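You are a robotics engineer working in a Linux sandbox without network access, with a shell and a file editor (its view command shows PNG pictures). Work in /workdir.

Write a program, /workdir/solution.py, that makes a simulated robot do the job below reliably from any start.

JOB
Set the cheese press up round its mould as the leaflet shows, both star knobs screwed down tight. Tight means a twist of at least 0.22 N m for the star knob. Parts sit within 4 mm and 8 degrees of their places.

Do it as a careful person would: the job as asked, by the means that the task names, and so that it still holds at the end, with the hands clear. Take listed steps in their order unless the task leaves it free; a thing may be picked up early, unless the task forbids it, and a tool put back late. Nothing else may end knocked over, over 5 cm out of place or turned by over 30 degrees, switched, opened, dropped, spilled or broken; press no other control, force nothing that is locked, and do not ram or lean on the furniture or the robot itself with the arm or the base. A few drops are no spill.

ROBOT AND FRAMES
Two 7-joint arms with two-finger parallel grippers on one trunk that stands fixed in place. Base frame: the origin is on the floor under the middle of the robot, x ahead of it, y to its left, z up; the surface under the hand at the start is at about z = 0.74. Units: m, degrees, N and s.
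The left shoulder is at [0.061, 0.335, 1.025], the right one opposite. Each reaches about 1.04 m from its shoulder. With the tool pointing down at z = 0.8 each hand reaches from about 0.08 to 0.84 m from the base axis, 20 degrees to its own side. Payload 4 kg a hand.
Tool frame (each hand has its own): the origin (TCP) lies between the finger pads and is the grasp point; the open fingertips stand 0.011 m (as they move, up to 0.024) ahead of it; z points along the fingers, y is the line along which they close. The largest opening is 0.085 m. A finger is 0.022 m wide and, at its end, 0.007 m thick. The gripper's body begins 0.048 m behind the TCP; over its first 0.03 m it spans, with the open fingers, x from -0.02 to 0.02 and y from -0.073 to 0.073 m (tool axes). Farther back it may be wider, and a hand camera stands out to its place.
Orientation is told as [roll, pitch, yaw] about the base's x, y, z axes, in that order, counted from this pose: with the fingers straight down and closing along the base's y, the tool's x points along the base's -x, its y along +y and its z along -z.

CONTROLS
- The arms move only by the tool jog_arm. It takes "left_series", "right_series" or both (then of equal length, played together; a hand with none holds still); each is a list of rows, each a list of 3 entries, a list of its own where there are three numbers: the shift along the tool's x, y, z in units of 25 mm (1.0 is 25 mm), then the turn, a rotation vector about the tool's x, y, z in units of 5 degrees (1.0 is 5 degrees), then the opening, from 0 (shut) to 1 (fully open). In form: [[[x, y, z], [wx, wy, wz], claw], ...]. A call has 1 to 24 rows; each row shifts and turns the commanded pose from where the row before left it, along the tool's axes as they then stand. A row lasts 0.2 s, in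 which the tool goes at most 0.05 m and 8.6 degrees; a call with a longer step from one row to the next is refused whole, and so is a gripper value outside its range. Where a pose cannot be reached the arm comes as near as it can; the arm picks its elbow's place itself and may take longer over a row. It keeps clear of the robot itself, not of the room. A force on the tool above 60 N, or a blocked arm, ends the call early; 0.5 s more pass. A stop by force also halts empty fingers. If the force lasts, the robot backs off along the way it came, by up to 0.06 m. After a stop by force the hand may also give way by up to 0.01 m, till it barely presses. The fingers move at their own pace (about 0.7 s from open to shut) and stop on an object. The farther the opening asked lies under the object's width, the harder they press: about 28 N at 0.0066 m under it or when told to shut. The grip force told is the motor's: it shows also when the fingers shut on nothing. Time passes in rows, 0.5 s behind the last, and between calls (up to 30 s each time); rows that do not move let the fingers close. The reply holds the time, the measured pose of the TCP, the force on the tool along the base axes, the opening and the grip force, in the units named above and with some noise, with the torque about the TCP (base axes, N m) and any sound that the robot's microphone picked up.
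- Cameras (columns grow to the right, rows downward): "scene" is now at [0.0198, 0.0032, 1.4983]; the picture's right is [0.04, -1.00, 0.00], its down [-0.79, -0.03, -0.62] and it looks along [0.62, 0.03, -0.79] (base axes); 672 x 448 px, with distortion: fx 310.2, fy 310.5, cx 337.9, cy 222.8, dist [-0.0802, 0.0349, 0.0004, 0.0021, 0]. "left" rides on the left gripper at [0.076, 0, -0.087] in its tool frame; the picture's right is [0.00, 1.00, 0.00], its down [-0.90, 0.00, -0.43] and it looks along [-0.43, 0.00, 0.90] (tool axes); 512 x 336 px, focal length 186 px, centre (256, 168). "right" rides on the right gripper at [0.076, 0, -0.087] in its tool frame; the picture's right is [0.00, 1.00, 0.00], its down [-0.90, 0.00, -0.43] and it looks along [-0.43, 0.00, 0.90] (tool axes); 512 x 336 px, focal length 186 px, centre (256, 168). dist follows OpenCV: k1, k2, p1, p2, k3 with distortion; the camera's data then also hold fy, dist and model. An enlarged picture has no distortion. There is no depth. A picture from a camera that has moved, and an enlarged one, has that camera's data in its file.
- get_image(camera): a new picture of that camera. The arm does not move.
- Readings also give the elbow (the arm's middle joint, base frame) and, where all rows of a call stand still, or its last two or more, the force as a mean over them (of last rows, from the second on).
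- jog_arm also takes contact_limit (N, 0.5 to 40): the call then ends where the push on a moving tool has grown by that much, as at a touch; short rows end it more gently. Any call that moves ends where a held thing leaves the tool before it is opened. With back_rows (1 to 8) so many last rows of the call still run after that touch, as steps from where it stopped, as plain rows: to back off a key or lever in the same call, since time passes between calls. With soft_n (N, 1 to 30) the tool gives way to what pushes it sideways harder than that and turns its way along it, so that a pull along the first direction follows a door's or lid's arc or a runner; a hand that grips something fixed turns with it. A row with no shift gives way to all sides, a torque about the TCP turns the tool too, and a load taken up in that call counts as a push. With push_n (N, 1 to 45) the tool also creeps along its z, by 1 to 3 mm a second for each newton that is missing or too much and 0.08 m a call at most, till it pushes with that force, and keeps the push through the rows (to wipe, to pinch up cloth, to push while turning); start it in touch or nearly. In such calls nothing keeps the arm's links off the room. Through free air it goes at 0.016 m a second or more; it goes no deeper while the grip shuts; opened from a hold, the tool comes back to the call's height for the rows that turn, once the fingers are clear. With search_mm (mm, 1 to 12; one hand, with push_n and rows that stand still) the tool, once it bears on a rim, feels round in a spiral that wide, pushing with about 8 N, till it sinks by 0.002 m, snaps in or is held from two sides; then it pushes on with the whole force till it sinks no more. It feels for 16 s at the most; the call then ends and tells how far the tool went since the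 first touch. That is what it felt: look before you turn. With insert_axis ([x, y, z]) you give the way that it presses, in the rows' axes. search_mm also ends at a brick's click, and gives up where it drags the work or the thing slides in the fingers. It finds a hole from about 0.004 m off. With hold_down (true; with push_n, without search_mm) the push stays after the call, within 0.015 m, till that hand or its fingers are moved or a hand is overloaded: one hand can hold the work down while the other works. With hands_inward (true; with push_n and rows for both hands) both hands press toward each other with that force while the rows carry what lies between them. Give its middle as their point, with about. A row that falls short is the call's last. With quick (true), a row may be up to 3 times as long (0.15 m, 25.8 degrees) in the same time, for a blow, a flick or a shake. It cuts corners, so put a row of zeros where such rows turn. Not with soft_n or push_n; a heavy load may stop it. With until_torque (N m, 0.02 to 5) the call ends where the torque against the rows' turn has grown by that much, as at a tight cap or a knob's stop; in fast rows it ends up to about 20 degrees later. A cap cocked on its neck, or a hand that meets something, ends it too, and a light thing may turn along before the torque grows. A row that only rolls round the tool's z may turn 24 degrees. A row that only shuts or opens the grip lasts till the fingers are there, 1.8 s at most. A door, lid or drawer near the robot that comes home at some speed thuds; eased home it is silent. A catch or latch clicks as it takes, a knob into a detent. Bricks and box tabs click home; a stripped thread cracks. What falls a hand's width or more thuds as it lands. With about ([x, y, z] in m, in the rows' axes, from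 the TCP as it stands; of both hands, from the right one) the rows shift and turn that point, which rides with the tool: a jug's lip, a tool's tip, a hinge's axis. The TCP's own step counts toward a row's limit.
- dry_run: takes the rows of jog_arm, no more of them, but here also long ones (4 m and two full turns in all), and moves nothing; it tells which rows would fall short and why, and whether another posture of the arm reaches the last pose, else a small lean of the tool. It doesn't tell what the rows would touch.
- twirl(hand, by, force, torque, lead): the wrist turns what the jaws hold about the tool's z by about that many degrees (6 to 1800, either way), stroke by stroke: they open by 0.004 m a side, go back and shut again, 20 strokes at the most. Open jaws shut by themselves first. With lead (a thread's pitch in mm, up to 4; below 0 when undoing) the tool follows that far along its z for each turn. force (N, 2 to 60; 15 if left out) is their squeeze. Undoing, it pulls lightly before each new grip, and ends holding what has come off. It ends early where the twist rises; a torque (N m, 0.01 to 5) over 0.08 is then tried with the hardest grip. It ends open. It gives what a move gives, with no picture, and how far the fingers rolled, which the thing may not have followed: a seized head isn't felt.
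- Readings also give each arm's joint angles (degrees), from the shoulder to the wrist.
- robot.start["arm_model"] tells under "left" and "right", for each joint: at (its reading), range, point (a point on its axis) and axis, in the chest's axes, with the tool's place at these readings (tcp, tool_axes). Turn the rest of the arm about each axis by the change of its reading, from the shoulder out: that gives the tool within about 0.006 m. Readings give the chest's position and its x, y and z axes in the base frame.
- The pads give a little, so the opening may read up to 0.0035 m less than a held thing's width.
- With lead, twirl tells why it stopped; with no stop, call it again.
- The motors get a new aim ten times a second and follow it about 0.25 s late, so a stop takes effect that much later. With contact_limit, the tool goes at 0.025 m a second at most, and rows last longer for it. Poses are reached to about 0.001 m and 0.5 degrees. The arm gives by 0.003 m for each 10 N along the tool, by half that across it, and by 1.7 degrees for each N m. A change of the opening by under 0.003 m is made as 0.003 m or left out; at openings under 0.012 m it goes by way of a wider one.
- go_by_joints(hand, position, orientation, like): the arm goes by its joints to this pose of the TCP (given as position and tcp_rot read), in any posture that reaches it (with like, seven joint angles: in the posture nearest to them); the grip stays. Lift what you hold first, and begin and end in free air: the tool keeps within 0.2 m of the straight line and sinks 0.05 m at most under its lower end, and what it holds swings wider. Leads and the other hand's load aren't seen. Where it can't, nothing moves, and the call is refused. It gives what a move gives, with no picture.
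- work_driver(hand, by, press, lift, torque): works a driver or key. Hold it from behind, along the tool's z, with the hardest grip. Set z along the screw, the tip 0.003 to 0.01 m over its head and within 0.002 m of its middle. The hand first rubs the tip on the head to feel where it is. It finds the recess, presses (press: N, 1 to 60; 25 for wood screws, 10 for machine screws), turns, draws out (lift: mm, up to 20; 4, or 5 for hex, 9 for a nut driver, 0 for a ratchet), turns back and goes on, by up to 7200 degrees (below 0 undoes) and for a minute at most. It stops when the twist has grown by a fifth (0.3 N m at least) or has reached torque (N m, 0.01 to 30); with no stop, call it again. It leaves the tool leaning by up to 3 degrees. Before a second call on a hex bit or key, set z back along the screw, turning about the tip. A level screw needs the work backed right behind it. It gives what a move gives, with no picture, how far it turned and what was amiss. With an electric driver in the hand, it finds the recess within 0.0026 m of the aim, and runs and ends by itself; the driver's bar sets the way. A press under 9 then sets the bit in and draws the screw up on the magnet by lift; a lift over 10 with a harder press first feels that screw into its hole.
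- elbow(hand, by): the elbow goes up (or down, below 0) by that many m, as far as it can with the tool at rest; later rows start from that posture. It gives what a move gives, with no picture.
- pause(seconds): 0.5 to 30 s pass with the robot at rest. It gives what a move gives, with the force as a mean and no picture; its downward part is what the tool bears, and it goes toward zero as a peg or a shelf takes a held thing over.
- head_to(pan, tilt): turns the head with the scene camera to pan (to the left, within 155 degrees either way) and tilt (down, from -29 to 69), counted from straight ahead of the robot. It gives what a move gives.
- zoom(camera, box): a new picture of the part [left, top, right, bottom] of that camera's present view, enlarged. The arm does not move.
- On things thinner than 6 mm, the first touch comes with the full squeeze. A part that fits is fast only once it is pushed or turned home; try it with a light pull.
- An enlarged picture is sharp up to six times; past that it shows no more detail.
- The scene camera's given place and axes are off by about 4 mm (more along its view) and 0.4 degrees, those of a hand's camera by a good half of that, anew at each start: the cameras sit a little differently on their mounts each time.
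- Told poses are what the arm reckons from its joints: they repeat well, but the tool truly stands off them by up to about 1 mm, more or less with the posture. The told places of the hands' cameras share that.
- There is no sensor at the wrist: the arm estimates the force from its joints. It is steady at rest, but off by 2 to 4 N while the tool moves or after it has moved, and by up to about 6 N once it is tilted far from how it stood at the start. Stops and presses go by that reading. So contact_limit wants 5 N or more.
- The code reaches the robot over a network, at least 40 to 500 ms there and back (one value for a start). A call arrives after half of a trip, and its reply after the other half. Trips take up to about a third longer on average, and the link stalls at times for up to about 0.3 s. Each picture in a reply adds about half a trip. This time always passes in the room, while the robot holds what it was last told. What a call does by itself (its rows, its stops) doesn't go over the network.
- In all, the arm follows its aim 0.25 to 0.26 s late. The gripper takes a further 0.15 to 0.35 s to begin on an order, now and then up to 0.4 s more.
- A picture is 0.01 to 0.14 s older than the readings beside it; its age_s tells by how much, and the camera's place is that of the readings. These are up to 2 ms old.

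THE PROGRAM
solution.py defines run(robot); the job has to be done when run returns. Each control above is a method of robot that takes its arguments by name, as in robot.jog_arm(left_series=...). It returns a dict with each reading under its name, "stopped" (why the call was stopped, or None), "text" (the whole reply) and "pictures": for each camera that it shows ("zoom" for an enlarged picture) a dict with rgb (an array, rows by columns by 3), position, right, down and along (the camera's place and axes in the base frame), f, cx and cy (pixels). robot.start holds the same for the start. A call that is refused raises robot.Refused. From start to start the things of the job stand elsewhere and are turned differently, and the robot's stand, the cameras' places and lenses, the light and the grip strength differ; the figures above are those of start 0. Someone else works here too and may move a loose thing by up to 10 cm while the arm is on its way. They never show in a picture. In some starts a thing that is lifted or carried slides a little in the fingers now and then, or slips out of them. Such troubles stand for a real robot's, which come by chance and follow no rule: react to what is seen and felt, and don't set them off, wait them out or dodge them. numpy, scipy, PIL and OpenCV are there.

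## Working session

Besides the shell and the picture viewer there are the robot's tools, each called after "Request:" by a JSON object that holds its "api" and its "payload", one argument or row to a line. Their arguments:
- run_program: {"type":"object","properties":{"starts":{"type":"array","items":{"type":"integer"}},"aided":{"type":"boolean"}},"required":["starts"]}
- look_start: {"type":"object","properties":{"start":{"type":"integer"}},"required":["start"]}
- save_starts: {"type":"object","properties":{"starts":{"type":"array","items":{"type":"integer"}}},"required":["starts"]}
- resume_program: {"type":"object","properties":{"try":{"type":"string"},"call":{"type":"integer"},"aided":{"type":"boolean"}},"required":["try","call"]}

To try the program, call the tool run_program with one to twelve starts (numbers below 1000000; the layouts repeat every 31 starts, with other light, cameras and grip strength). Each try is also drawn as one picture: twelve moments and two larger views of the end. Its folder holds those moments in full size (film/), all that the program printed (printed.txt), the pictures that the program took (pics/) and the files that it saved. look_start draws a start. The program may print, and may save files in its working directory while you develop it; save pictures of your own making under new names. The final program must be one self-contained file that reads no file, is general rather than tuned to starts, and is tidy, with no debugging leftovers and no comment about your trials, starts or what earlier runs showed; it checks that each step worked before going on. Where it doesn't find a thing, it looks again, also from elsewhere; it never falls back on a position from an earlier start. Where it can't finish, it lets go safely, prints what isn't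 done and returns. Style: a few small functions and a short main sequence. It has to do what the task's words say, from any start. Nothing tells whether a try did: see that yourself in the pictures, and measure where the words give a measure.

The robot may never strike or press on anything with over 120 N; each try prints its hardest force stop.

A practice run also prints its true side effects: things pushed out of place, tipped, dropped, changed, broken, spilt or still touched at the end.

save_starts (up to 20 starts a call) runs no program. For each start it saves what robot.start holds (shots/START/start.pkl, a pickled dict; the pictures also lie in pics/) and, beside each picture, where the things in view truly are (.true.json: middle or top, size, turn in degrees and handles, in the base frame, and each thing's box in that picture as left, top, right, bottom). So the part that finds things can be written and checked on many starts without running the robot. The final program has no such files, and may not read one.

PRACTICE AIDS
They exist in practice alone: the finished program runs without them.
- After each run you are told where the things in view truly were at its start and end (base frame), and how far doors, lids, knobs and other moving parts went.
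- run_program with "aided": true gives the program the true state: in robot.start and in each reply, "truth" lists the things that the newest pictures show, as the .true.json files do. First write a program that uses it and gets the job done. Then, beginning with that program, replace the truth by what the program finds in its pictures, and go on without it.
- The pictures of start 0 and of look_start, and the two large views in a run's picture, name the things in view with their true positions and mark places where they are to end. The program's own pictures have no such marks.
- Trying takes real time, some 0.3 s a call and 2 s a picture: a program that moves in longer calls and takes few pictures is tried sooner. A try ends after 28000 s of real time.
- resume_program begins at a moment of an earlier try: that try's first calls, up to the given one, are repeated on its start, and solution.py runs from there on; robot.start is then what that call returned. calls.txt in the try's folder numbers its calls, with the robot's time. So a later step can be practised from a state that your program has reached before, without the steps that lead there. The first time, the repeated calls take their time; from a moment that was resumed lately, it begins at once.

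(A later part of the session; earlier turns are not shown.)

```bash
cd /workdir; ls; ls dev; cat dev/final.sh; wc -l dev/*.py
```

```text
dev
pics
runs
shots
solution.py
start0
a_geom.py
b_view.py
bl.sh
build.sh
c_fit.py
cal006.pkl
d_parts.py
e1.py
e2.py
e3.py
e_arm.py
f_plan.py
final.sh
fitdims.py
g_find.py
h_job.py
kl.sh
lg.sh
lib0.py
meas.py
mont.py
p.py
s.py
st.sh
state.py
t.py
u.py
undef.py
vm.py
x1.py
x10.py
x11.py
x12.py
x2.py
x3.py
x4.py
x5.py
x6.py
x7.py
x8.py
x9.py
xk.py
y_aided.py
z_dev.py
#!/bin/bash
# the tidy build: final.sh TARGET
cd /workdir/dev
cat a_geom.py b_view.py c_fit.py d_parts.py e_arm.py f_plan.py g_find.py h_job.py | grep -v '#DEV' > "$1"
   156 dev/a_geom.py
   104 dev/b_view.py
    98 dev/c_fit.py
   144 dev/d_parts.py
    24 dev/e1.py
    31 dev/e2.py
    31 dev/e3.py
   207 dev/e_arm.py
   188 dev/f_plan.py
    35 dev/fitdims.py
   139 dev/g_find.py
   686 dev/h_job.py
    53 dev/lib0.py
    36 dev/meas.py
    12 dev/mont.py
    14 dev/p.py
     5 dev/s.py
     1 dev/state.py
     6 dev/t.py
    22 dev/u.py
    10 dev/undef.py
    12 dev/vm.py
    20 dev/x1.py
    69 dev/x10.py
    30 dev/x11.py
    30 dev/x12.py
    31 dev/x2.py
    35 dev/x3.py
    11 dev/x4.py
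    23 dev/x5.py
    21 dev/x6.py
    15 dev/x7.py
    43 dev/x8.py
   100 dev/x9.py
    46 dev/xk.py
    70 dev/y_aided.py
    50 dev/z_dev.py
  2608 total
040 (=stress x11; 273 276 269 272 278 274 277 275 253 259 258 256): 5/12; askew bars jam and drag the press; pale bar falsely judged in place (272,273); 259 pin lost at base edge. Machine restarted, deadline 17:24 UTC
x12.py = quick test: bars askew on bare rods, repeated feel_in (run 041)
```

```bash
cd /workdir/dev; cat h_job.py
```

```text
# ---------------------------------------------------------------- the bench

@dataclass
class Step:
    """The part goes at x along the host, z above the base's underside, through a mouth at that height."""
    part: Part
    host: Part
    x: float
    z: float
    mouth: float
    reached: bool = False

    def seat(self, base):
        x, y, _ = apply(self.host.pose, self.x * X)
        return frame((x, y, base.pose[2, 3] + self.z)) @ turn(heading(base.pose[:3, 0]) * Z)


class Bench:
    """The robot and all that it knows of the things on the table. Blanks are places where a part was sought in vain."""

    def __init__(self, robot):
        self.robot = robot
        self.arms = [Arm(robot, "left", 1), Arm(robot, "right", -1)]
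        self.board, self.leaflet, self.base = make_board(), make_leaflet(), make_base()
        base, tray, mould, follower = self.base, make_tray(), make_mould(), make_follower()
        pale, self.top_bar, rods = make_bar("pale bar", 14, 4.37), make_bar("dark bar", 12, 5), (ROD_X, -ROD_X)
        self.steps = [Step(tray, base, 0, 20, 25),
                      Step(mould, tray, 0, 24.8, 28.5),
                      Step(follower, mould, 0, 54.3, 74.8),
                      Step(make_pusher(), follower, 0, 62.5, 86.3),
                      Step(pale, base, 0, 96.5, ROD_TOP),
                      *(Step(make_cup(), base, x, 110.5, ROD_TOP) for x in rods),
                      *(Step(make_spring(), base, x, 114.5, ROD_TOP) for x in rods),
                      Step(make_pin(), pale, 0, 100.5, 110.5),
                      Step(self.top_bar, base, 0, 144.5, ROD_TOP),
                      *(Step(make_knob(), base, x, KNOB_SEAT + PITCH * TURNS, ROD_TOP) for x in rods)]
        self.things = [self.board, self.leaflet, base, *(step.part for step in self.steps)]
        self.seated, self.blanks, self.working, self.head_fix = [], [], None, np.eye(4)

    def others(self, *skipped):
        return [thing for thing in self.things if thing.pose is not None and thing not in skipped]

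    def loose(self):
        return [step.part for step in self.steps if step.part not in self.seated]

    def use(self, arm):
        """Send the arm that worked last out of the way, unless it is this one."""
        if self.working not in (arm, None):
            travel(self.working, parked(self.working), self.others(self.working.load))
        self.working = arm
        self.arms.sort(key=lambda other: other is not arm)

    def shift(self, things, change):
        for thing in things:
            thing.pose = change @ thing.pose

    def shift_base(self, pose):
        self.shift([self.base, *self.seated], pose @ inv(self.base.pose))

    def look(self, part, point=None, radius=None):
        """The working hand's close view of the part, or of a point in its axes."""
        point = part.middle if point is None else apply(part.pose, point)
        return self.working.look(point, radius or part.radius * .8 + 22).past(self.others(part, self.board), part)

    def on_press(self, part):
        return part.pose is not None and (np.abs(apply(inv(self.base.pose), part.middle))[:2] < (100, 45)).all()

    def look_at_base(self):
        return self.look(self.base, 30 * Z, 130)


def parked(arm):
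    return hand_pose((300, 600 * arm.side, 1050), (0, 0, 0), -60 * arm.side)


def level(pose, z):
    return frame((*pose[:2, 3], z)) @ turn(heading(pose[:3, 0]) * Z)


def persist(bench, action, failure):
    """Call the action with the number of the attempt until it gets through."""
    bench.blanks = []
    for arm in bench.arms:
        arm.shunned = []
    for attempt in range(12):
        try:
            return action(attempt)
        except (Trouble, ValueError) as trouble:
            print(f"Trying again: {trouble}.")
            note("TROUBLE", trouble)  #DEV
            bench.arms[0].shunned.append(bench.arms[0].pose)
    raise Trouble(failure)


# ---------------------------------------------------------------- looking

def overview(bench):
    """What the head sees, with both arms out of its way."""
    bench.use(None)
    view = mosaic(bench.robot, "scene", bench.robot.start["pictures"]["scene"], 1100, -.32)
    view.pose = bench.head_fix @ view.pose
    return view


def side_views(bench):
    """What the hands see from high over their ends of the board."""
    for arm, along in product(list(bench.arms), (330, 90)):
        bench.use(arm)
        over = apply(bench.board.pose, (along * arm.side, 40, 330))
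        travel(arm, within_reach(arm, hand_pose(over, (0, 0, 0), 90 * arm.side)), bench.others())
        view = mosaic(bench.robot, arm.name, arm.lens, 550, -.66)
        view.pose = arm.pose @ arm.mount
        yield view


def best_sighting(bench, part, views, ground, known):
    """The part's likeliest pose in these views, or None."""
    def worth(sighting):
        middle = apply(sighting[1], part.height / 2 * Z)
        return sighting[0] - sum(.3 for name, blank in bench.blanks if name == part.name and np.linalg.norm(middle - blank) < 20)

    found = [sighting for view in views for sighting in sightings(part, view, ground, known)]
    if found: note("  survey", part.name, [(round(float(worth(f)), 2), apply(f[1], part.height / 2 * Z).round().tolist(), round(float(angle(f[1][:3, 2], Z)))) for f in [max(found, key=worth)]])  #DEV
    return max(found, key=worth)[1] if found else None


def survey(bench, views, names, on_base_too=False):
    """Find the loose parts with these names; of two alike, the left one is used first."""
    plate, ground, known = make_plate(bench.base.pose), copy(bench.board), [bench.leaflet, *bench.seated]
    if bench.top_bar.name not in names and bench.top_bar in bench.others():
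        known.append(bench.top_bar)
    if on_base_too:
        ground.shape += plate.shape.placed(inv(ground.pose) @ plate.pose)
    else:
        known.append(plate)
    for name in names:
        parts = [part for part in bench.loose() if part.name == name]
        for part in parts:
            part.pose = best_sighting(bench, part, views, ground, known)
            known += [part] * (part.pose is not None)
        poses = sorted((part.pose for part in parts if part.pose is not None), key=lambda pose: -pose[1, 3])
        for part, pose in zip_longest(parts, poses):
            part.pose = pose
    dev_shot("survey", views, [(thing.shape, thing.pose) for thing in bench.others()], 1)  #DEV


def go_round(bench, part, count):
    """Bring the nearer hand to one viewpoint after another round the part, and yield the number of each."""
    arm = min(bench.arms, key=lambda arm: np.linalg.norm(part.middle - arm.shoulder) - 60 * (arm is bench.working))
    bench.use(arm)
    number = 0
    for number, pose in enumerate(viewpoints(arm, part, bench.others(part), count, 75), 1):
        travel(arm, pose, bench.others())
        yield number
    if not number:
        raise Trouble(f"the {part.name} is out of reach")


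def follow_base(bench, views, reaches=(8, 24)):
    """Find the base, and with it all that is on it, near where it was, or else farther off."""
    base, before = bench.base, bench.base.pose
    for reach in reaches:
        guesses = [base.pose @ turn(by * Z) for by in sorted(spaced(-.75 * reach, .75 * reach, 3), key=abs)]
        pose, _ = locate(base.shape, guesses, views, grid((reach, reach, 0), 1), stiff((5, 5, .02), (.01, .01, 1)), tries=4)
        bench.shift_base(level(pose, BOARD))
        score = hits(base.shape, pose, views).mean()
        note("  base", score, difference(pose, before), reach)  #DEV
        if score > .4:
            break
    dev_shot("base", views, [(base.shape, pose)])  #DEV
    if score < .25:
        bench.shift_base(before)
        raise Trouble("the base is not where it was")


def measure_base(bench):
    follow_base(bench, [bench.look_at_base() for _ in go_round(bench, bench.base, 2)], (24, 8))


def sight_base(bench, view):
    pose = best_sighting(bench, bench.base, [view], bench.board, [bench.leaflet])
    if pose is None:
        raise Trouble("the base is not to be seen")
    return level(pose, BOARD)


def bedded(pose):
    """The pose set exactly flat on the table, the board or the board's rests, if it nearly is."""
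    for z in (TABLE, BOARD, RESTS):
        if abs(pose[2, 3] - z) < 2.5 and angle(pose[:3, 2], Z) < 2.5:
            return level(pose, z)
    return pose


def inspect(bench, part):
    """Measure a part from close by, from two sides or more, and give the views. On the press, the base is measured too."""
    if part.pose is None:
        raise Trouble(f"the {part.name} is not to be seen")
    views, wide, score = [], [], 0
    for number in go_round(bench, part, 4):
        views.append(bench.look(part))
        wide += [bench.look_at_base()] if bench.on_press(part) else []
        if number > 1:
            pose, score = identify(part, views)
            if score < .2 or score > .4 and (number > 2 or angle(pose[:3, 2], Z) < 45):
                break
    if len(views) == 1:
        pose, score = identify(part, views)
    note("inspect", part.name, score, len(views), pose[:3, 3], angle(pose[:3, 2], Z), apply(pose, part.height / 2 * Z) - part.middle)  #DEV
    dev_shot("see " + part.name, views, [(part.shape, pose)])  #DEV
    if wide:
        follow_base(bench, wide)
    if score < .29 or evidence(part.shape, pose, views) < 22:
        bench.blanks.append((part.name, part.middle))
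        part.pose = None
        raise Trouble(f"the {part.name} is not where it was expected")
    part.pose = bedded(pose)
    for other in bench.loose():
        if other in bench.others(part) and np.linalg.norm(other.middle - part.middle) < 14:
            other.pose = None
    return views


def unfold(arm, attempt):
    """Bring the arm into its working posture, and make sure of its camera."""
    calibrated = arm.calibrate()
    arm.move(nudged(arm.aim, (0, 50 * arm.side * (attempt > 0), max(1080 - arm.aim[2, 3], 0))))
    arm.call("go_by_joints", hand=arm.name, position=[.3, .6 * arm.side, 1.05], orientation=[0, 0, 90 * arm.side],
             like=[-40, 35, -35, 95, 20, 60, 90])
    if not (calibrated or arm.calibrate()):
        raise Trouble(f"the {arm.name} camera does not show its fingers")


def find_all(bench, attempt):
    """Find the board and the base, set the head's view true by them, and find the parts."""
    bench.robot.head_to(pan=(0, 6, -6)[attempt % 3], tilt=50 - 4 * (attempt // 3))
    bench.head_fix = np.eye(4)
    view = overview(bench)
    seen, contrast = find_board(view)
    if contrast < .15:
        raise Trouble("the parts board is not to be seen")
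    bench.board.pose = level(seen, TABLE)
    raw, view.pose = view.pose, bench.board.pose @ inv(seen) @ view.pose
    bench.leaflet.pose = find_leaflet(view, bench.board)
    bench.base.pose = sighted = sight_base(bench, view)
    measure_base(bench)
    bench.shift([view, bench.board, bench.leaflet], frame((bench.base.pose - sighted)[:3, 3]))
    bench.head_fix = view.pose @ inv(raw)
    note("board", contrast, bench.board.pose[:3, 3], heading(bench.board.pose[:3, 0]), bench.leaflet.pose[:3, 3], bench.base.pose[:3, 3])  #DEV
    survey(bench, [view], TONES)


def find_again(bench, step, attempt):
    """After a trouble, find the base anew, and look for the part: on its seat if it may be there, else all over the table."""
    part = step.part
    if (step.reached or attempt % 3 == 2) and not bench.on_press(part):
        part.pose = step.seat(bench.base)
    try:
        measure_base(bench)
    except Trouble:
        bench.shift_base(sight_base(bench, overview(bench)))
        measure_base(bench)
    if bench.on_press(part):
        with suppress(Trouble):
            return inspect(bench, part)
    step.reached = False
    survey(bench, [overview(bench)], TONES)
    if part.pose is None or bench.blanks and attempt % 3 == 0:
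        survey(bench, list(side_views(bench)), [part.name], on_base_too=True)


# ---------------------------------------------------------------- carrying

def lift(bench, arm):
    """Draw the load up. If it binds on the press, set it back and let it go, so that the press is not carried off."""
    part, start = arm.load, arm.aim
    if not bench.on_press(part):
        rise_clear(arm, bench.others(part))
    elif not rise_clear(arm, bench.others(part), contact_limit=7):
        arm.move(start, step=2, contact_limit=20)
        let_go(arm)
        raise Trouble(f"the {part.name} is caught")


def take(bench, arm, part, tool):
    bench.use(arm)
    arm.width = opened(part)
    travel(arm, backed_off(tool, 35), bench.others())
    view = bench.look(part)
    _, score = locate(part.shape, [part.pose], [view], grid((3, 3, 0), .7), stiff(1, .5))
    note("check", part.name, score, difference(_, part.pose))  #DEV
    dev_shot("check " + part.name, [view], [(part.shape, _)])  #DEV
    if score < .22:
        part.pose = None
        raise Trouble(f"the {part.name} is no longer there")
    if not arm.move(tool, step=5, contact_limit=8):
        raise Trouble(f"the fingers met something beside the {part.name}")
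    arm.grip(part.width - 8)
    note("grip", part.name, arm.opening, arm.force, difference(arm.pose, tool))  #DEV
    if not max(part.width - 4, 1.2) < arm.opening < part.width + 5:
        raise Trouble(f"the fingers missed the {part.name}")
    arm.load, arm.hold, arm.source = part, inv(tool) @ part.pose, tool
    lift(bench, arm)


def measure_load(arm, doubt):
    """Find how the part sits between the fingers: as it was taken, slid along the upright and tipped, or anyhow.
    One view tells little of depth, so the freer fits have to suit it better, unless the others are in doubt."""
    def fit(tips, reach, spreads, axes):
        guesses = [held @ turn((x, y, 0)) for x, y in product(droops, tips)]
        return locate(shape, guesses, views, grid(reach, .6, axes), stiff(*spreads, axes), .8)[0]

    part, pinch = arm.load, frame((fingertip(arm.load.width) - 7) * Z)
    part.pose = arm.pose @ arm.hold
    spots = [(part.middle, part.radius + 9)]
    if part.spin == 180:
        spots = [(apply(part.pose, (x, 0, 10)), 32) for x in (0, 80 * np.sign(arm.hold[0, 0]))]
    views = [arm.look(*spot) for spot in spots]
    held, shape = views[0].tool @ pinch, part.shape.placed(inv(pinch) @ arm.hold)
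    sight, upright = ((held @ turn(by * Y))[:3, :3] for by in (-38, heading(-held[2, [2, 0]])))
    droops, play, tips = (0, -2, 2, 4) if part.name == "tray" else (0,), 2 * (part.name == "tray"), (0, -4, 4, -8, 8, -13, 13, -18, 18)
    poses = [fit((0,), (2, play, 0), ((1, play + .05, .03), (play + .2, 2 if part.spin == 180 else .3 + play / 3, .5)), sight),
             fit(tips, (0, play, 16), ((.04, play + .1, 1), (play + .7, 2, .7)), upright),
             fit(tips, (8, play, 12), ((1, play + .1, .5), (play + .7, 2, .7)), upright)]
    count = max(len(hits(shape, pose, views)) for pose in poses)
    worths = [evidence(shape, pose, views) / count + .24 for pose in poses]
< truncated lines 329-355 >
...is one that puts the load exactly on the seat."""
    held = tool @ arm.hold
    tool = turn(unit(np.cross(held[:3, 2], seat[:3, 2])) * angle(held[:3, 2], seat[:3, 2])) @ tool
    if arm.load.spin == 180:
        tool = turn(((heading(seat[:3, 0]) - heading((tool @ arm.hold)[:3, 0]) + 90) % 180 - 90) * Z) @ tool
    return nudged(tool, seat[:3, 3] - (tool @ arm.hold)[:3, 3])


def lower(arm, goal, mouth):
    """Lower the load through a mouth that lies so far above the goal; gives the height where it was stopped."""
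    arm.move(raised(goal, mouth + 20), raised(goal, mouth + 4), step=12)
    note("above", difference(arm.pose, raised(goal, mouth + 4)))  #DEV
    heights = [mouth + 3]
    while heights[-1] > 0:
        heights.append(heights[-1] - (1 if heights[-1] > mouth - 6 else 1.3 if heights[-1] < 12 else 4))
    f0 = arm.force  #DEV
    arm.follow([raised(goal, height) for height in heights], contact_limit=6)
    note("lowered", difference(arm.pose, goal), f0, arm.force, arm.moment)  #DEV
    return arm.pose[2, 3] - goal[2, 3]


def feel_in(arm, goal, reach):
    """Feel round for the opening that the load stands on; gives the height that is left."""
    arm.follow([arm.aim] * 2, push_n=6, search_mm=reach, insert_axis=(-arm.pose[2, :3]).tolist())
    note("felt", difference(arm.pose, goal), arm.force, arm.moment)  #DEV
    return arm.pose[2, 3] - goal[2, 3]


def hover(arm, step, tool):
    """The tool pose over the seat from which the camera sees the seat's mouth past the load."""
    above, side = raised(tool, step.mouth - step.z + 28), unit(tool[:3, 0] * (1, 1, 0))
    sight = (tool @ MOUNT - tool @ arm.hold)[:3, 3]
    if step.part.spin == 180:
        aside = X * np.clip(22 * (sight[2] + 28) / max(sight[2] - step.part.height, 1), 35, 70)
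    else:
        aside = side * np.clip(32 - 28 * sight @ side / sight[2], 15, 40)
    return nudged(above, -aside) if step.mouth > 70 else above


def put(bench, arm, step, tool):
    """Set the load on its seat. A bar that is on one rod only would bind if lifted, so it feels on for the other."""
    part, mouth = step.part, step.mouth - step.z
    for attempt in range(3):
        travel(arm, hover(arm, step, tool), bench.others(part))
        step.reached = True
        measure_load(arm, attempt == 2)
        goal = aimed(arm, tool, measure_seat(bench, step))
        height = lower(arm, goal, mouth)
        for reach in (3, 3, 6, 6, 9) if part.spin == 180 else (3,) if attempt or height < mouth - 12 else ():
            if 3 < height < mouth + 5:
                height = feel_in(arm, goal, reach)
        if -14 < height < 3:
            return let_go(arm)
        lift(bench, arm)
    raise Trouble(f"the {part.name} does not go in")


def draw_off(arm):
    clear = backed_off(arm.aim, 25)
    arm.follow(arm.route([arm.aim, clear], 6) + arm.route([clear, raised(clear, 25)], 13) + [raised(clear, 25)] * 2)


def let_go(arm):
    part, arm.load = arm.load, None
    part.pose = arm.pose @ arm.hold
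    arm.grip(opened(part))
    draw_off(arm)


def lay_down(bench, arm, tool):
    """Set the load down at that tool pose, or where it touches before."""
    rise_clear(arm, bench.others(arm.load))
    travel(arm, raised(tool, 35), bench.others(arm.load))
    if arm.move(raised(tool, 8), step=4, contact_limit=6):
        arm.move(tool, step=1.3, contact_limit=6)
    note("laid", difference(arm.pose, tool), arm.force)  #DEV
    let_go(arm)


def free_hand(bench):
    """Put back whatever the working hand holds, or let it go if the hand cannot bring it, and draw the hand clear."""
    arm = bench.working
    if arm and arm.load:
        with suppress(Trouble):
            lay_down(bench, arm, arm.source)
    if arm and arm.load:
        let_go(arm)
    elif arm:
        arm.grip(max(arm.opening, arm.width) + 8)
        rise_clear(arm, bench.others())


def drag(bench, arm, part, tool, shift):
    """Press shut fingers on the part and draw it along."""
    bench.use(arm)
    arm.width = 0
    travel(arm, raised(tool, 30), bench.others())
    arm.move(raised(tool, 1), step=5, contact_limit=8)
    arm.follow([arm.aim] * 6 + arm.route([arm.aim, nudged(arm.aim, shift)], 2.5), push_n=12)
    note("dragged", difference(arm.pose, tool), arm.force)  #DEV
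    part.pose = nudged(part.pose, .7 * shift)
    draw_off(arm)


def make_handier(bench, part):
    """Turn the part over, or draw it out of a tight place, so that it can be taken better."""
    others = bench.others(part)
    places = resting_places(bench.arms, part, bench.board, others)
    if plan := 90 in part.tilts and plan_carry(bench.arms, part, side_pinches(part), places, 45, others):
        arm, part.pose, taking, putting = plan
        take(bench, arm, part, taking)
        lay_down(bench, arm, putting)
    elif plan := plan_drag(bench.arms, part, others):
        drag(bench, plan[0], part, *plan[1:])
    else:
        raise Trouble(f"no way was found to take the {part.name}")
    inspect(bench, part)


def carry(bench, step):
    part = step.part
    for _ in range(4):
        seats = [(0, step.seat(bench.base))]
        if plan := plan_carry(bench.arms, part, part.grips, seats, step.mouth - step.z + 30, bench.others(part)):
            arm, part.pose, taking, putting = plan
            take(bench, arm, part, taking)
            return put(bench, arm, step, putting)
        make_handier(bench, part)
    raise Trouble(f"no way was found to carry the {part.name}")


def thread_on(spring, seat, views):
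    """A spring is hard to make out round a rod; give it the pose at its seat that suits the views, if one does."""
    guesses = [seat @ turn(tip * Y) @ turn(spin * Z) for tip, spin in product((0, -5, 5), range(0, 360, 30))]
    pose, score = locate(spring.shape, guesses, views, grid((1.6, 1.6, 8), .8), stiff((.3, .3, 3), (.5, .5, 10)), .8)
    note("thread_on", score, difference(pose, seat)[:3])  #DEV
    if score > .31:
        spring.pose = pose


def in_place(bench, step):
    """Whether the part is seen on its seat. While the pale bar is tipped, what is on the rods may sit high, low or askew."""
    part, views = step.part, inspect(bench, step.part)
    seat = step.seat(bench.base)
    if part.name == "spring" and bench.on_press(part):
        thread_on(part, seat, views)
    part.pose = max(part.twins(), key=lambda pose: pose[2, 2])
    offset, tilt = part.pose[:3, 3] - seat[:3, 3], angle(part.pose[:3, 2], Z)
    if np.linalg.norm(offset) < 40: note("placed", part.name, offset, tilt)  #DEV
    aside, above = 6 if step.mouth > 70 else 3.8, 9.5 if step.x else 3.8
    return np.linalg.norm(offset[:2]) < aside and -15 < offset[2] < above and tilt < (12 if step.mouth == ROD_TOP else 8)


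def assemble(bench, step):
    """Bring the part to its place, and see that it sits there."""
    def action(attempt):
        if attempt:
            free_hand(bench)
            find_again(bench, step, attempt)
        if not in_place(bench, step):
            carry(bench, step)
            if not in_place(bench, step):
                raise Trouble(f"the {part.name} does not sit right")

    part = step.part
    persist(bench, action, f"the {part.name} could not be put in its place")
    part.pose = level(part.pose, BOARD + step.z)
    bench.seated.append(part)


# ---------------------------------------------------------------- screwing down

def screwed(pose, pivot, by):
    return raised(swung(pose, pivot, by), -PITCH * by / 360)


class Screwing:
    """A hand at a knob, which it turns stroke by stroke. The angle is the hand's, within the arc open to it.
    Gone is how far the knob has been seen to turn, and the step's height follows it down its rod."""

    def __init__(self, bench, step):
        self.bench, self.step, self.knob, self.angle, self.gone = bench, step, step.part, 0, 0
        self.arm, first, self.arc = plan_strokes(bench.arms, self.knob, step.z - KNOB_SEAT, bench.others(self.knob))
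        self.first = nudged(first, -self.knob.pose[:3, 3])
        bench.use(self.arm)
        self.arm.width = opened(self.knob)
        travel(self.arm, backed_off(self.pose(0), 30), bench.others())
        self.look(0)
        if not self.arm.move(backed_off(self.pose(0), 25), self.pose(0), step=5, contact_limit=8):
            raise Trouble("the fingers met something beside the knob")

    def pose(self, angle):
        return nudged(turn(-angle * Z) @ self.first, self.knob.pose[:3, 3])

    def follow_knob(self, turned):
        """Find the knob, and shift the press with it; gives the knob's pose."""
        knob, views = self.knob, [self.bench.look(self.knob, radius=32)]
        guesses = [screwed(knob.pose, knob.middle, turned + by) for by in range(-30, 30, 10)]
        pose, score = locate(knob.shape, guesses, views, grid((8, 8, 1), .8), stiff((4, 4, 1), (.05, .05, 10)), tries=3)
        dev_shot("knob", views, [(knob.shape, pose)])  #DEV
        self.scores = [score, difference(pose, knob.pose)[:3]]  #DEV
        if score < .3:
            raise Trouble("the knob is not where it was")
        self.bench.shift_base(nudged(self.bench.base.pose, difference(pose, knob.pose)[:3] * (1, 1, 0)))
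        return pose

    def follow_press(self):
        """Find by how much the press has swung round the knob, clockwise."""
        bench, base, pivot = self.bench, self.bench.base, self.knob.middle
        shape = base.shape + bench.top_bar.shape.placed(inv(base.pose) @ bench.top_bar.pose)
        views, guesses = [bench.look_at_base()], [swung(base.pose, pivot, by) for by in sorted(range(-8, 20), key=abs)]
        pose, score = locate(shape, guesses, views, np.zeros((1, 3)), stiff((.7, .7, .02), (.01, .01, 1)), tries=3)
        dev_shot("press", views, [(shape, pose)])  #DEV
        self.scores.append(score)  #DEV
        if score < .2:
            raise Trouble("the press is not where it was")
        dragged = -difference(pose, base.pose)[5]
        bench.shift_base(swung(base.pose, pivot, dragged))
        return dragged

    def look(self, turned):
        """After the hand has turned so far, give the angles by which the press, and the knob on it, have gone along."""
        knob, pose = self.knob, self.follow_knob(turned)
        dragged = self.follow_press()
        went = turned - dragged + (30 - turned + dragged - difference(pose, knob.pose)[5]) % 60 - 30
        seen = pose[2, 3] - BOARD
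        self.step.z = np.clip(self.step.z - PITCH * went / 360, seen - 2.5, seen + 1.8)
        knob.pose = level(pose, BOARD + self.step.z)
        note("  knob", *self.scores, "drag", dragged, "went", went, "z", self.step.z)  #DEV
        return dragged, went

    def stroke(self, by, step):
        """Grip, turn and let go; gives how far the hand, the base and the knob went, and whether the twist ended it."""
        arm, knob = self.arm, self.knob
        start = self.angle if self.angle + by <= self.arc else 0
        arm.raise_elbow()
        if not arm.follow([self.pose(a) for a in spaced(self.angle, start, 8)] + [self.pose(start)]):
            raise Trouble("the hand could not turn back")
        arm.settle(self.pose(start))
        arm.grip(0)
        if not -4 < arm.opening - knob.width < 4:
            raise Trouble("the fingers missed the knob")
        by, gripped = min(by, self.arc), self.pose(start)
        stopped = not arm.follow([screwed(gripped, knob.middle, a) for a in spaced(0, by, step)[1:]], until_torque=.55)
        turned = by / 2 - difference(arm.pose, swung(gripped, knob.middle, by / 2))[5]
        note("turned", turned, stopped, difference(arm.pose, screwed(gripped, knob.middle, turned))[:3], arm.force, arm.moment[2], arm.opening)  #DEV
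        self.angle = start + turned
        arm.grip(opened(knob))
        dragged, went = self.look(turned)
        self.gone += went
        return turned, dragged, went, stopped

    def run_down(self):
        """Turn the knob briskly until it is just over the bar, or resists."""
        for _ in range(90):
            left = (self.step.z - KNOB_SEAT) / PITCH * 360 - 15
            if left < 20:
                return
            turned, dragged, went, stopped = self.stroke(left, 8)
            if abs(turned - went) > 22 or dragged > 4 or stopped and went < 6:
                return
        raise Trouble("the knob does not run down")

    def tighten(self):
        """Turn on in short strokes until the knob stands fast while the fingers slip on it, the twist stops
        the hand, or the whole press turns along."""
        resisted = went = 0
        while resisted < 40:
            if went > 4:
                self.run_down()
            turned, dragged, went, stopped = self.stroke(14 if went > 4 else 8, 2)
            resisted = 40 if dragged > 4 else 0 if went > 4 else resisted + (20 if stopped else max(turned, 1))
            if self.gone > 360 * (TURNS + 3):
                raise Trouble("the knob does not tighten")
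        if self.step.z > KNOB_SEAT + 2:
            raise Trouble("the knob sticks above the bar")


def screw_down(bench, attempt):
    """Run the first knob down to the bar, so that the bar stays level, and tighten both by turns until neither gives."""
    first, second = bench.steps[-2:]
    if attempt:
        free_hand(bench)
        for step in (first, second):
            bench.seated = [part for part in bench.seated if part is not step.part]
            assemble(bench, step)
    hand = Screwing(bench, first)
    hand.run_down()
    draw_off(hand.arm)
    for visit, step in enumerate([second, first] * 3):
        hand = Screwing(bench, step)
        hand.run_down()
        hand.tighten()
        draw_off(hand.arm)
        note("TIGHT", visit, hand.gone)  #DEV
        if visit and hand.gone < 10:
            return
    raise Trouble("the knobs do not stay tight")


# ---------------------------------------------------------------- the job

def withdraw(bench, attempt):
    free_hand(bench)
    bench.use(None)


def set_up_press(bench):
    for arm in bench.arms:
        persist(bench, partial(unfold, arm), f"the {arm.name} arm could not be made ready")
    persist(bench, partial(find_all, bench), "the press was not found")
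    save_state(bench, "ready")  #DEV
    for step in bench.steps:
        assemble(bench, step)
        save_state(bench, step.part.name)  #DEV
    persist(bench, partial(screw_down, bench), "the knobs could not be tightened")


def run(robot):
    robot = Counted(robot)  #DEV
    bench = Bench(robot)
    try:
        set_up_press(bench)
        print("The press is set up and both knobs are tight.")
        note("DONE")  #DEV
    except Trouble as trouble:
        missing = ", ".join(part.name for part in bench.loose()) or "none"
        print(f"Not done: {trouble}. The knobs are not tight. Parts not in place: {missing}.")
        note("FAILED", trouble)  #DEV
    with suppress(Trouble):
        persist(bench, partial(withdraw, bench), "the hands are not clear")
    print("real", time.time() - DEV["t0"], "cpu", time.process_time())  #DEV
```

```bash
cd /workdir/dev; sed -n 325,358p h_job.py; cat e_arm.py
```

```text
             fit(tips, (0, play, 16), ((.04, play + .1, 1), (play + .7, 2, .7)), upright),
             fit(tips, (8, play, 12), ((1, play + .1, .5), (play + .7, 2, .7)), upright)]
    count = max(len(hits(shape, pose, views)) for pose in poses)
    worths = [evidence(shape, pose, views) / count + .24 for pose in poses]
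    pose = poses[np.argmax(worths - np.array([0, .07, .25]) * (not doubt))]
    note("held", part.name, ["steady", "SLID", "ANY"][[p is pose for p in poses].index(True)], [(round(float(s), 2), difference(inv(held) @ p, np.eye(4)).round(1).tolist()) for p, s in zip(poses, worths)], arm.opening)  #DEV
    dev_shot("held " + part.name, views, [(shape, pose)])  #DEV
    dev_hold(arm, pinch)  #DEV
    if hits(shape, pose, views).mean() < .27:
        raise Trouble(f"the {part.name} has shifted in the fingers")
    arm.hold = inv(views[0].tool) @ pose @ inv(pinch) @ arm.hold
    part.pose = views[0].tool @ arm.hold


def measure_seat(bench, step):
    """Find the place that the held part is to go to."""
    host, views = step.host, [bench.look_at_base()]
    if step.mouth == ROD_TOP:
        views += [bench.look(host, (x, 0, ROD_TOP - 10), 26) for x in ([step.x] if step.x else [ROD_X, -ROD_X])]
    follow_base(bench, views)
    if host is not bench.base:
        views = [bench.look(host, min(host.height, 20) * Z, max(1.3 * step.part.radius, 36))]
        pose, score = locate(host.shape, [host.pose], views, grid((3, 3, 0), .6), stiff((2, 2, .02), .01))
        note("host", host.name, score, difference(pose, host.pose), apply(inv(bench.base.pose), pose[:3, 3]))  #DEV
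        dev_shot("host " + host.name, views, [(host.shape, pose)])  #DEV
        host.pose = pose if score > .3 else host.pose
    return step.seat(bench.base)


def aimed(arm, tool, seat):
    """The tool pose near this one that puts the load exactly on the seat."""
    held = tool @ arm.hold
    tool = turn(unit(np.cross(held[:3, 2], seat[:3, 2])) * angle(held[:3, 2], seat[:3, 2])) @ tool
    if arm.load.spin == 180:


# ---------------------------------------------------------------- the arms

MOUNT = frame((76, 0, -87)) @ turn(-25.4 * Y) @ turn(90 * Z)
UPPER_ARM, FOREARM, WRIST, OPEN = 420.8, 314.4, 309.5, 85


def fingertip(width):
    """How far the fingertips stand ahead of the TCP at that opening."""
    return np.sqrt(57.5 ** 2 - (width / 2 - 5.7) ** 2) - 33


@cache
def pad():
    """A finger's end, with the middle of its inner tip edge at the origin."""
    a = np.radians(np.arange(0, 91, 15))
    arc = (6.15, -4.8) + 4.8 * np.c_[np.cos(a), np.sin(a)]
    edges = [line((6.15, 0, -4.8), (6.15, 6.65, -4.8), 4.8, .4), line((10.95, 1.55, -37.45), (10.95, 6.65, -37.45), 0, .4)]
    for y in (0, 1.55, 6.65):
        edges.append(line((-6.15, y, 0), (6.15, y, 0), 0, 1))
        for side in (1, -1):
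            edges += [path(np.c_[side * arc[:, 0], np.full(len(a), y), arc[:, 1]]),
                      line((side * 10.95, y, -37.45), (side * 10.95, y, -4.8), 0, 1.5)]
    slab, corners = block((-10.95, 0, -37.45), (10.95, 6.65, 0)), block((-10.95, -99, -99), (10.95, 99, 0), 4.8)
    return Shape(np.vstack(edges), lambda p: np.maximum(slab.distance(p), corners.distance(p)))


def pair(shape):
    return shape + shape.placed(frame(axes=np.diag([1., -1, 1])))


@cache
def fingers(width):
    finger = Shape(pad().edges[::3], pad().distance) + block((-9, 6.5, -38), (9, 13, -11)) + block((-20, 0, -58), (20, 33, -38))
    link = block((-21, 7, -90), (21, width / 2 + 36, min(fingertip(width) - 50, -33)))
    return pair(finger.placed(frame((0, width / 2, fingertip(width)))) + link) + block((-24, -10, -90), (24, 10, -57))


@cache
def gripper(width):
    """The whole hand, with some room to spare round its body and its camera."""
    body = block((-45, -50, -150), (45, 50, -76), 12) + block((-54, -54, -370), (54, 54, -130), 30)
    return fingers(width) + body + block((40, -30, -130), (108, 30, -70), 8)


def camera_pose(picture):
    axes = Rotation.from_matrix(np.transpose([picture[key] for key in ("right", "down", "along")]))
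    return frame(np.array(picture["position"]) * 1000, axes.as_matrix())


def zoom(robot, camera, lens, point, radius):
    """An enlarged picture round a point that is given in the camera's axes."""
    size = np.array(lens["rgb"].shape[1::-1])
    scale = lens["f"] / max(point[2], 1)
    half = size * np.clip(radius * scale / size[1], 1 / 12, 1 / 2)
    middle = np.clip(point[:2] * scale + (lens["cx"], lens["cy"]), half, size - half)
    return robot.zoom(camera=camera, box=np.r_[middle - half, middle + half].tolist())["pictures"]["zoom"]


def swing(pose):
    """The turn that leans the tool from pointing straight down."""
    return unit(np.cross(-Z, pose[:3, 2])) * angle(-Z, pose[:3, 2])


def hand_pose(position, lean, twist):
    return frame(position) @ turn(lean) @ turn(twist * Z) @ turn(180 * X)


class Trouble(Exception):
    """A step did not go as meant."""


class Arm:
    """The pose is where the tool is read to be, the aim where it was last sent.
    The hold is the load's pose in the tool, the source the tool's pose as it took the load.
    Shunned poses are those in which something has gone wrong."""

    def __init__(self, robot, name, side):
        self.robot, self.name, self.side = robot, name, side
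        self.shoulder = np.array([61, 335 * side, 1025])
        self.width, self.mount, self.load, self.hold, self.source = OPEN, MOUNT, None, None, None
        self.shunned = []
        self.read(robot.start)
        self.lens = robot.start["pictures"][name]
        self.lens_offset = difference(camera_pose(self.lens), self.pose @ MOUNT)[:3]

    def read(self, reply):
        axes = Rotation.from_euler("xyz", reply[self.name + "_tcp_rot"], degrees=True).as_matrix()
        self.pose = self.aim = frame(np.array(reply[self.name + "_position"]) * 1000, axes) @ turn(180 * Y)
        self.opening = reply[self.name + "_opening"] * 1000
        self.elbow = np.array(reply[self.name + "_elbow"]) * 1000 - self.shoulder
        self.force = np.array(reply[self.name + "_contact_force"])  #DEV
        self.moment = np.array(reply[self.name + "_moment"])  #DEV

    def call(self, control, **arguments):
        try:
            reply = getattr(self.robot, control)(**arguments)
        except self.robot.Refused as refusal:
            raise Trouble(f"the {self.name} arm refused to move: {refusal}")
        self.read(reply)
        dev_call(self, control, arguments, reply)  #DEV
        if self.load and (self.opening < max(self.load.width - 5.5, 1.2) or "left the tool" in str(reply["stopped"])):
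            part, self.load = self.load, None
            part.pose = None
            raise Trouble(f"the {part.name} slipped out")
        return reply

    def strain(self, pose):
        """Near zero where the arm is at ease, infinite where it cannot go."""
        wrist = apply(pose, -WRIST * Z) - self.shoulder
        span, along = np.linalg.norm(wrist), unit(wrist)
        if not 310 < span < 724:
            return np.inf
        share = (UPPER_ARM ** 2 - FOREARM ** 2 + span ** 2) / (2 * span)
        elbow = share * along + np.sqrt(UPPER_ARM ** 2 - share ** 2) * unit(Z - along * along[2])
        forearm = (wrist - elbow) @ pose[:3, :3]
        bend, roll, lean = angle(forearm, Z), abs(heading(forearm)), angle(pose[:3, 2], -Z)
        across = -self.side * (wrist[1] + self.shoulder[1])
        if not 15 < bend < 112 or roll > 155 or lean > 58 or across > 200:
            return np.inf
        excess = np.array([(span - 680) / 20, (380 - span) / 50, (bend - 100) / 8, (35 - bend) / 10,
                           (roll - 110) / 35, (lean - 20) / 25, across / 100])
        alike = sum(np.abs(pose - other)[:3, :3].max() < .4 and np.abs(pose - other)[:2, 3].max() < 60 for other in self.shunned)
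        return (np.maximum(excess, 0) ** 2).sum() + 1.5 * alike

    def raise_elbow(self):
        """Bring the elbow back to the top of its circle, from which it drifts as the arm moves."""
        along = unit(apply(self.pose, -WRIST * Z) - self.shoulder)
        out, up = (v - along * (v @ along) for v in (self.elbow, Z))
        if angle(out, up) > 16:
            before = self.pose  #DEV
            self.call("elbow", hand=self.name, by=(np.linalg.norm(out) * unit(up)[2] - out[2]) / 1000)
            note("  elbow", self.name, angle(out, up), angle(self.elbow - along * (self.elbow @ along), up), difference(self.pose, before))  #DEV

    def twist(self, pose):
        """The camera's heading round the tool, counted so that it never passes the wrist's stop."""
        outward = heading(pose[:3, 3] - self.shoulder)
        return outward + (heading((turn(-swing(pose)) @ pose)[:3, 0]) - outward + 180) % 360 - 180

    def route(self, corners, step=30):
        """The poses, one for each row, on straight lines through the corners."""
        poses = []
        for ends in zip(corners, corners[1:]):
            first, last = (np.r_[pose[:3, 3], swing(pose), self.twist(pose)] for pose in ends)
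            shift, lean, twist = (np.linalg.norm(change) for change in np.split(last - first, [3, 6]))
            count = int(np.ceil(max(shift / step, (lean + twist) / 8)))
            poses += [hand_pose(v[:3], v[3:6], v[6]) for v in np.linspace(first, last, count + 1)[1:]]
        return poses

    def play(self, poses, **options):
        steps = [inv(a) @ b for a, b in zip([self.aim, *poses], poses)]
        rows = [[(step[:3, 3] / 25).tolist(), (turn_of(step) / 5).tolist(), self.width / OPEN] for step in steps]
        return not self.call("jog_arm", **{self.name + "_series": rows}, **options)["stopped"]

    def follow(self, poses, **options):
        """Play one row for each pose; true if nothing stopped the arm or held it back."""
        for some in (poses[i:i + 24] for i in range(0, len(poses), 24)):
            if not self.play(some, **options):
                return False
            if np.linalg.norm(difference(self.pose, some[-1])) > 3.5:
                note("    LAG", self.name, difference(self.pose, some[-1]), self.force)  #DEV
                self.play([self.aim] * 3)
            error = difference(self.pose, some[-1])
            if np.linalg.norm(error) < 3.5:
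                self.aim = nudged(some[-1], error[:3] / 6, error[3:] / 6)
            else: note("    OFF", self.name, error, DEV["joints"], [l[:200] for l in DEV["text"].split("\n") if ": [" not in l and not l.startswith(("left_", "right_", "time_s"))])  #DEV
            if np.linalg.norm(error) > 8:
                return False
        return True

    def move(self, *corners, step=30, **options):
        return self.follow(self.route([self.aim, *corners], step) + [corners[-1]], **options)

    def settle(self, goal):
        """Make up for what the last move fell short of its goal."""
        if np.linalg.norm(difference(self.pose, goal)) > 1.6:
            note("    resync", difference(self.pose, goal))  #DEV
            self.aim = self.pose
            self.move(goal, goal)

    def grip(self, width):
        self.width = float(np.clip(width, 0, OPEN))
        self.follow([self.aim] * 4)

    def calibrate(self):
        """Find how the camera sits on its mount from the look of the open fingers; true if they were seen."""
        points = apply(inv(MOUNT), [(0, -45, -3), (0, 45, -3)])
        views = [View(zoom(self.robot, self.name, self.lens, point, 25), MOUNT) for point in points]
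        pads = pair(pad().placed(frame((0, 42.65, 10.95))))
        pose, score = locate(pads, [np.eye(4)], views, grid((8, 8, 10), 1), stiff(5, .1), 1)
        note("calibrated", self.name, score, difference(inv(pose) @ MOUNT, MOUNT))  #DEV
        if score > .55:
            self.mount = inv(pose) @ MOUNT
        return score > .55

    def placed(self, picture):
        """The tool's pose as this picture of its camera was taken."""
        return nudged(camera_pose(picture), -self.lens_offset) @ inv(MOUNT)

    def look(self, point, radius):
        picture = zoom(self.robot, self.name, self.lens, apply(inv(self.pose @ self.mount), point), radius)
        tool = self.placed(picture)
        view = View(picture, tool @ self.mount, [fingers(round(self.opening)).placed(tool)])
        view.tool = tool
        view.opening = self.opening  #DEV
        return view
```

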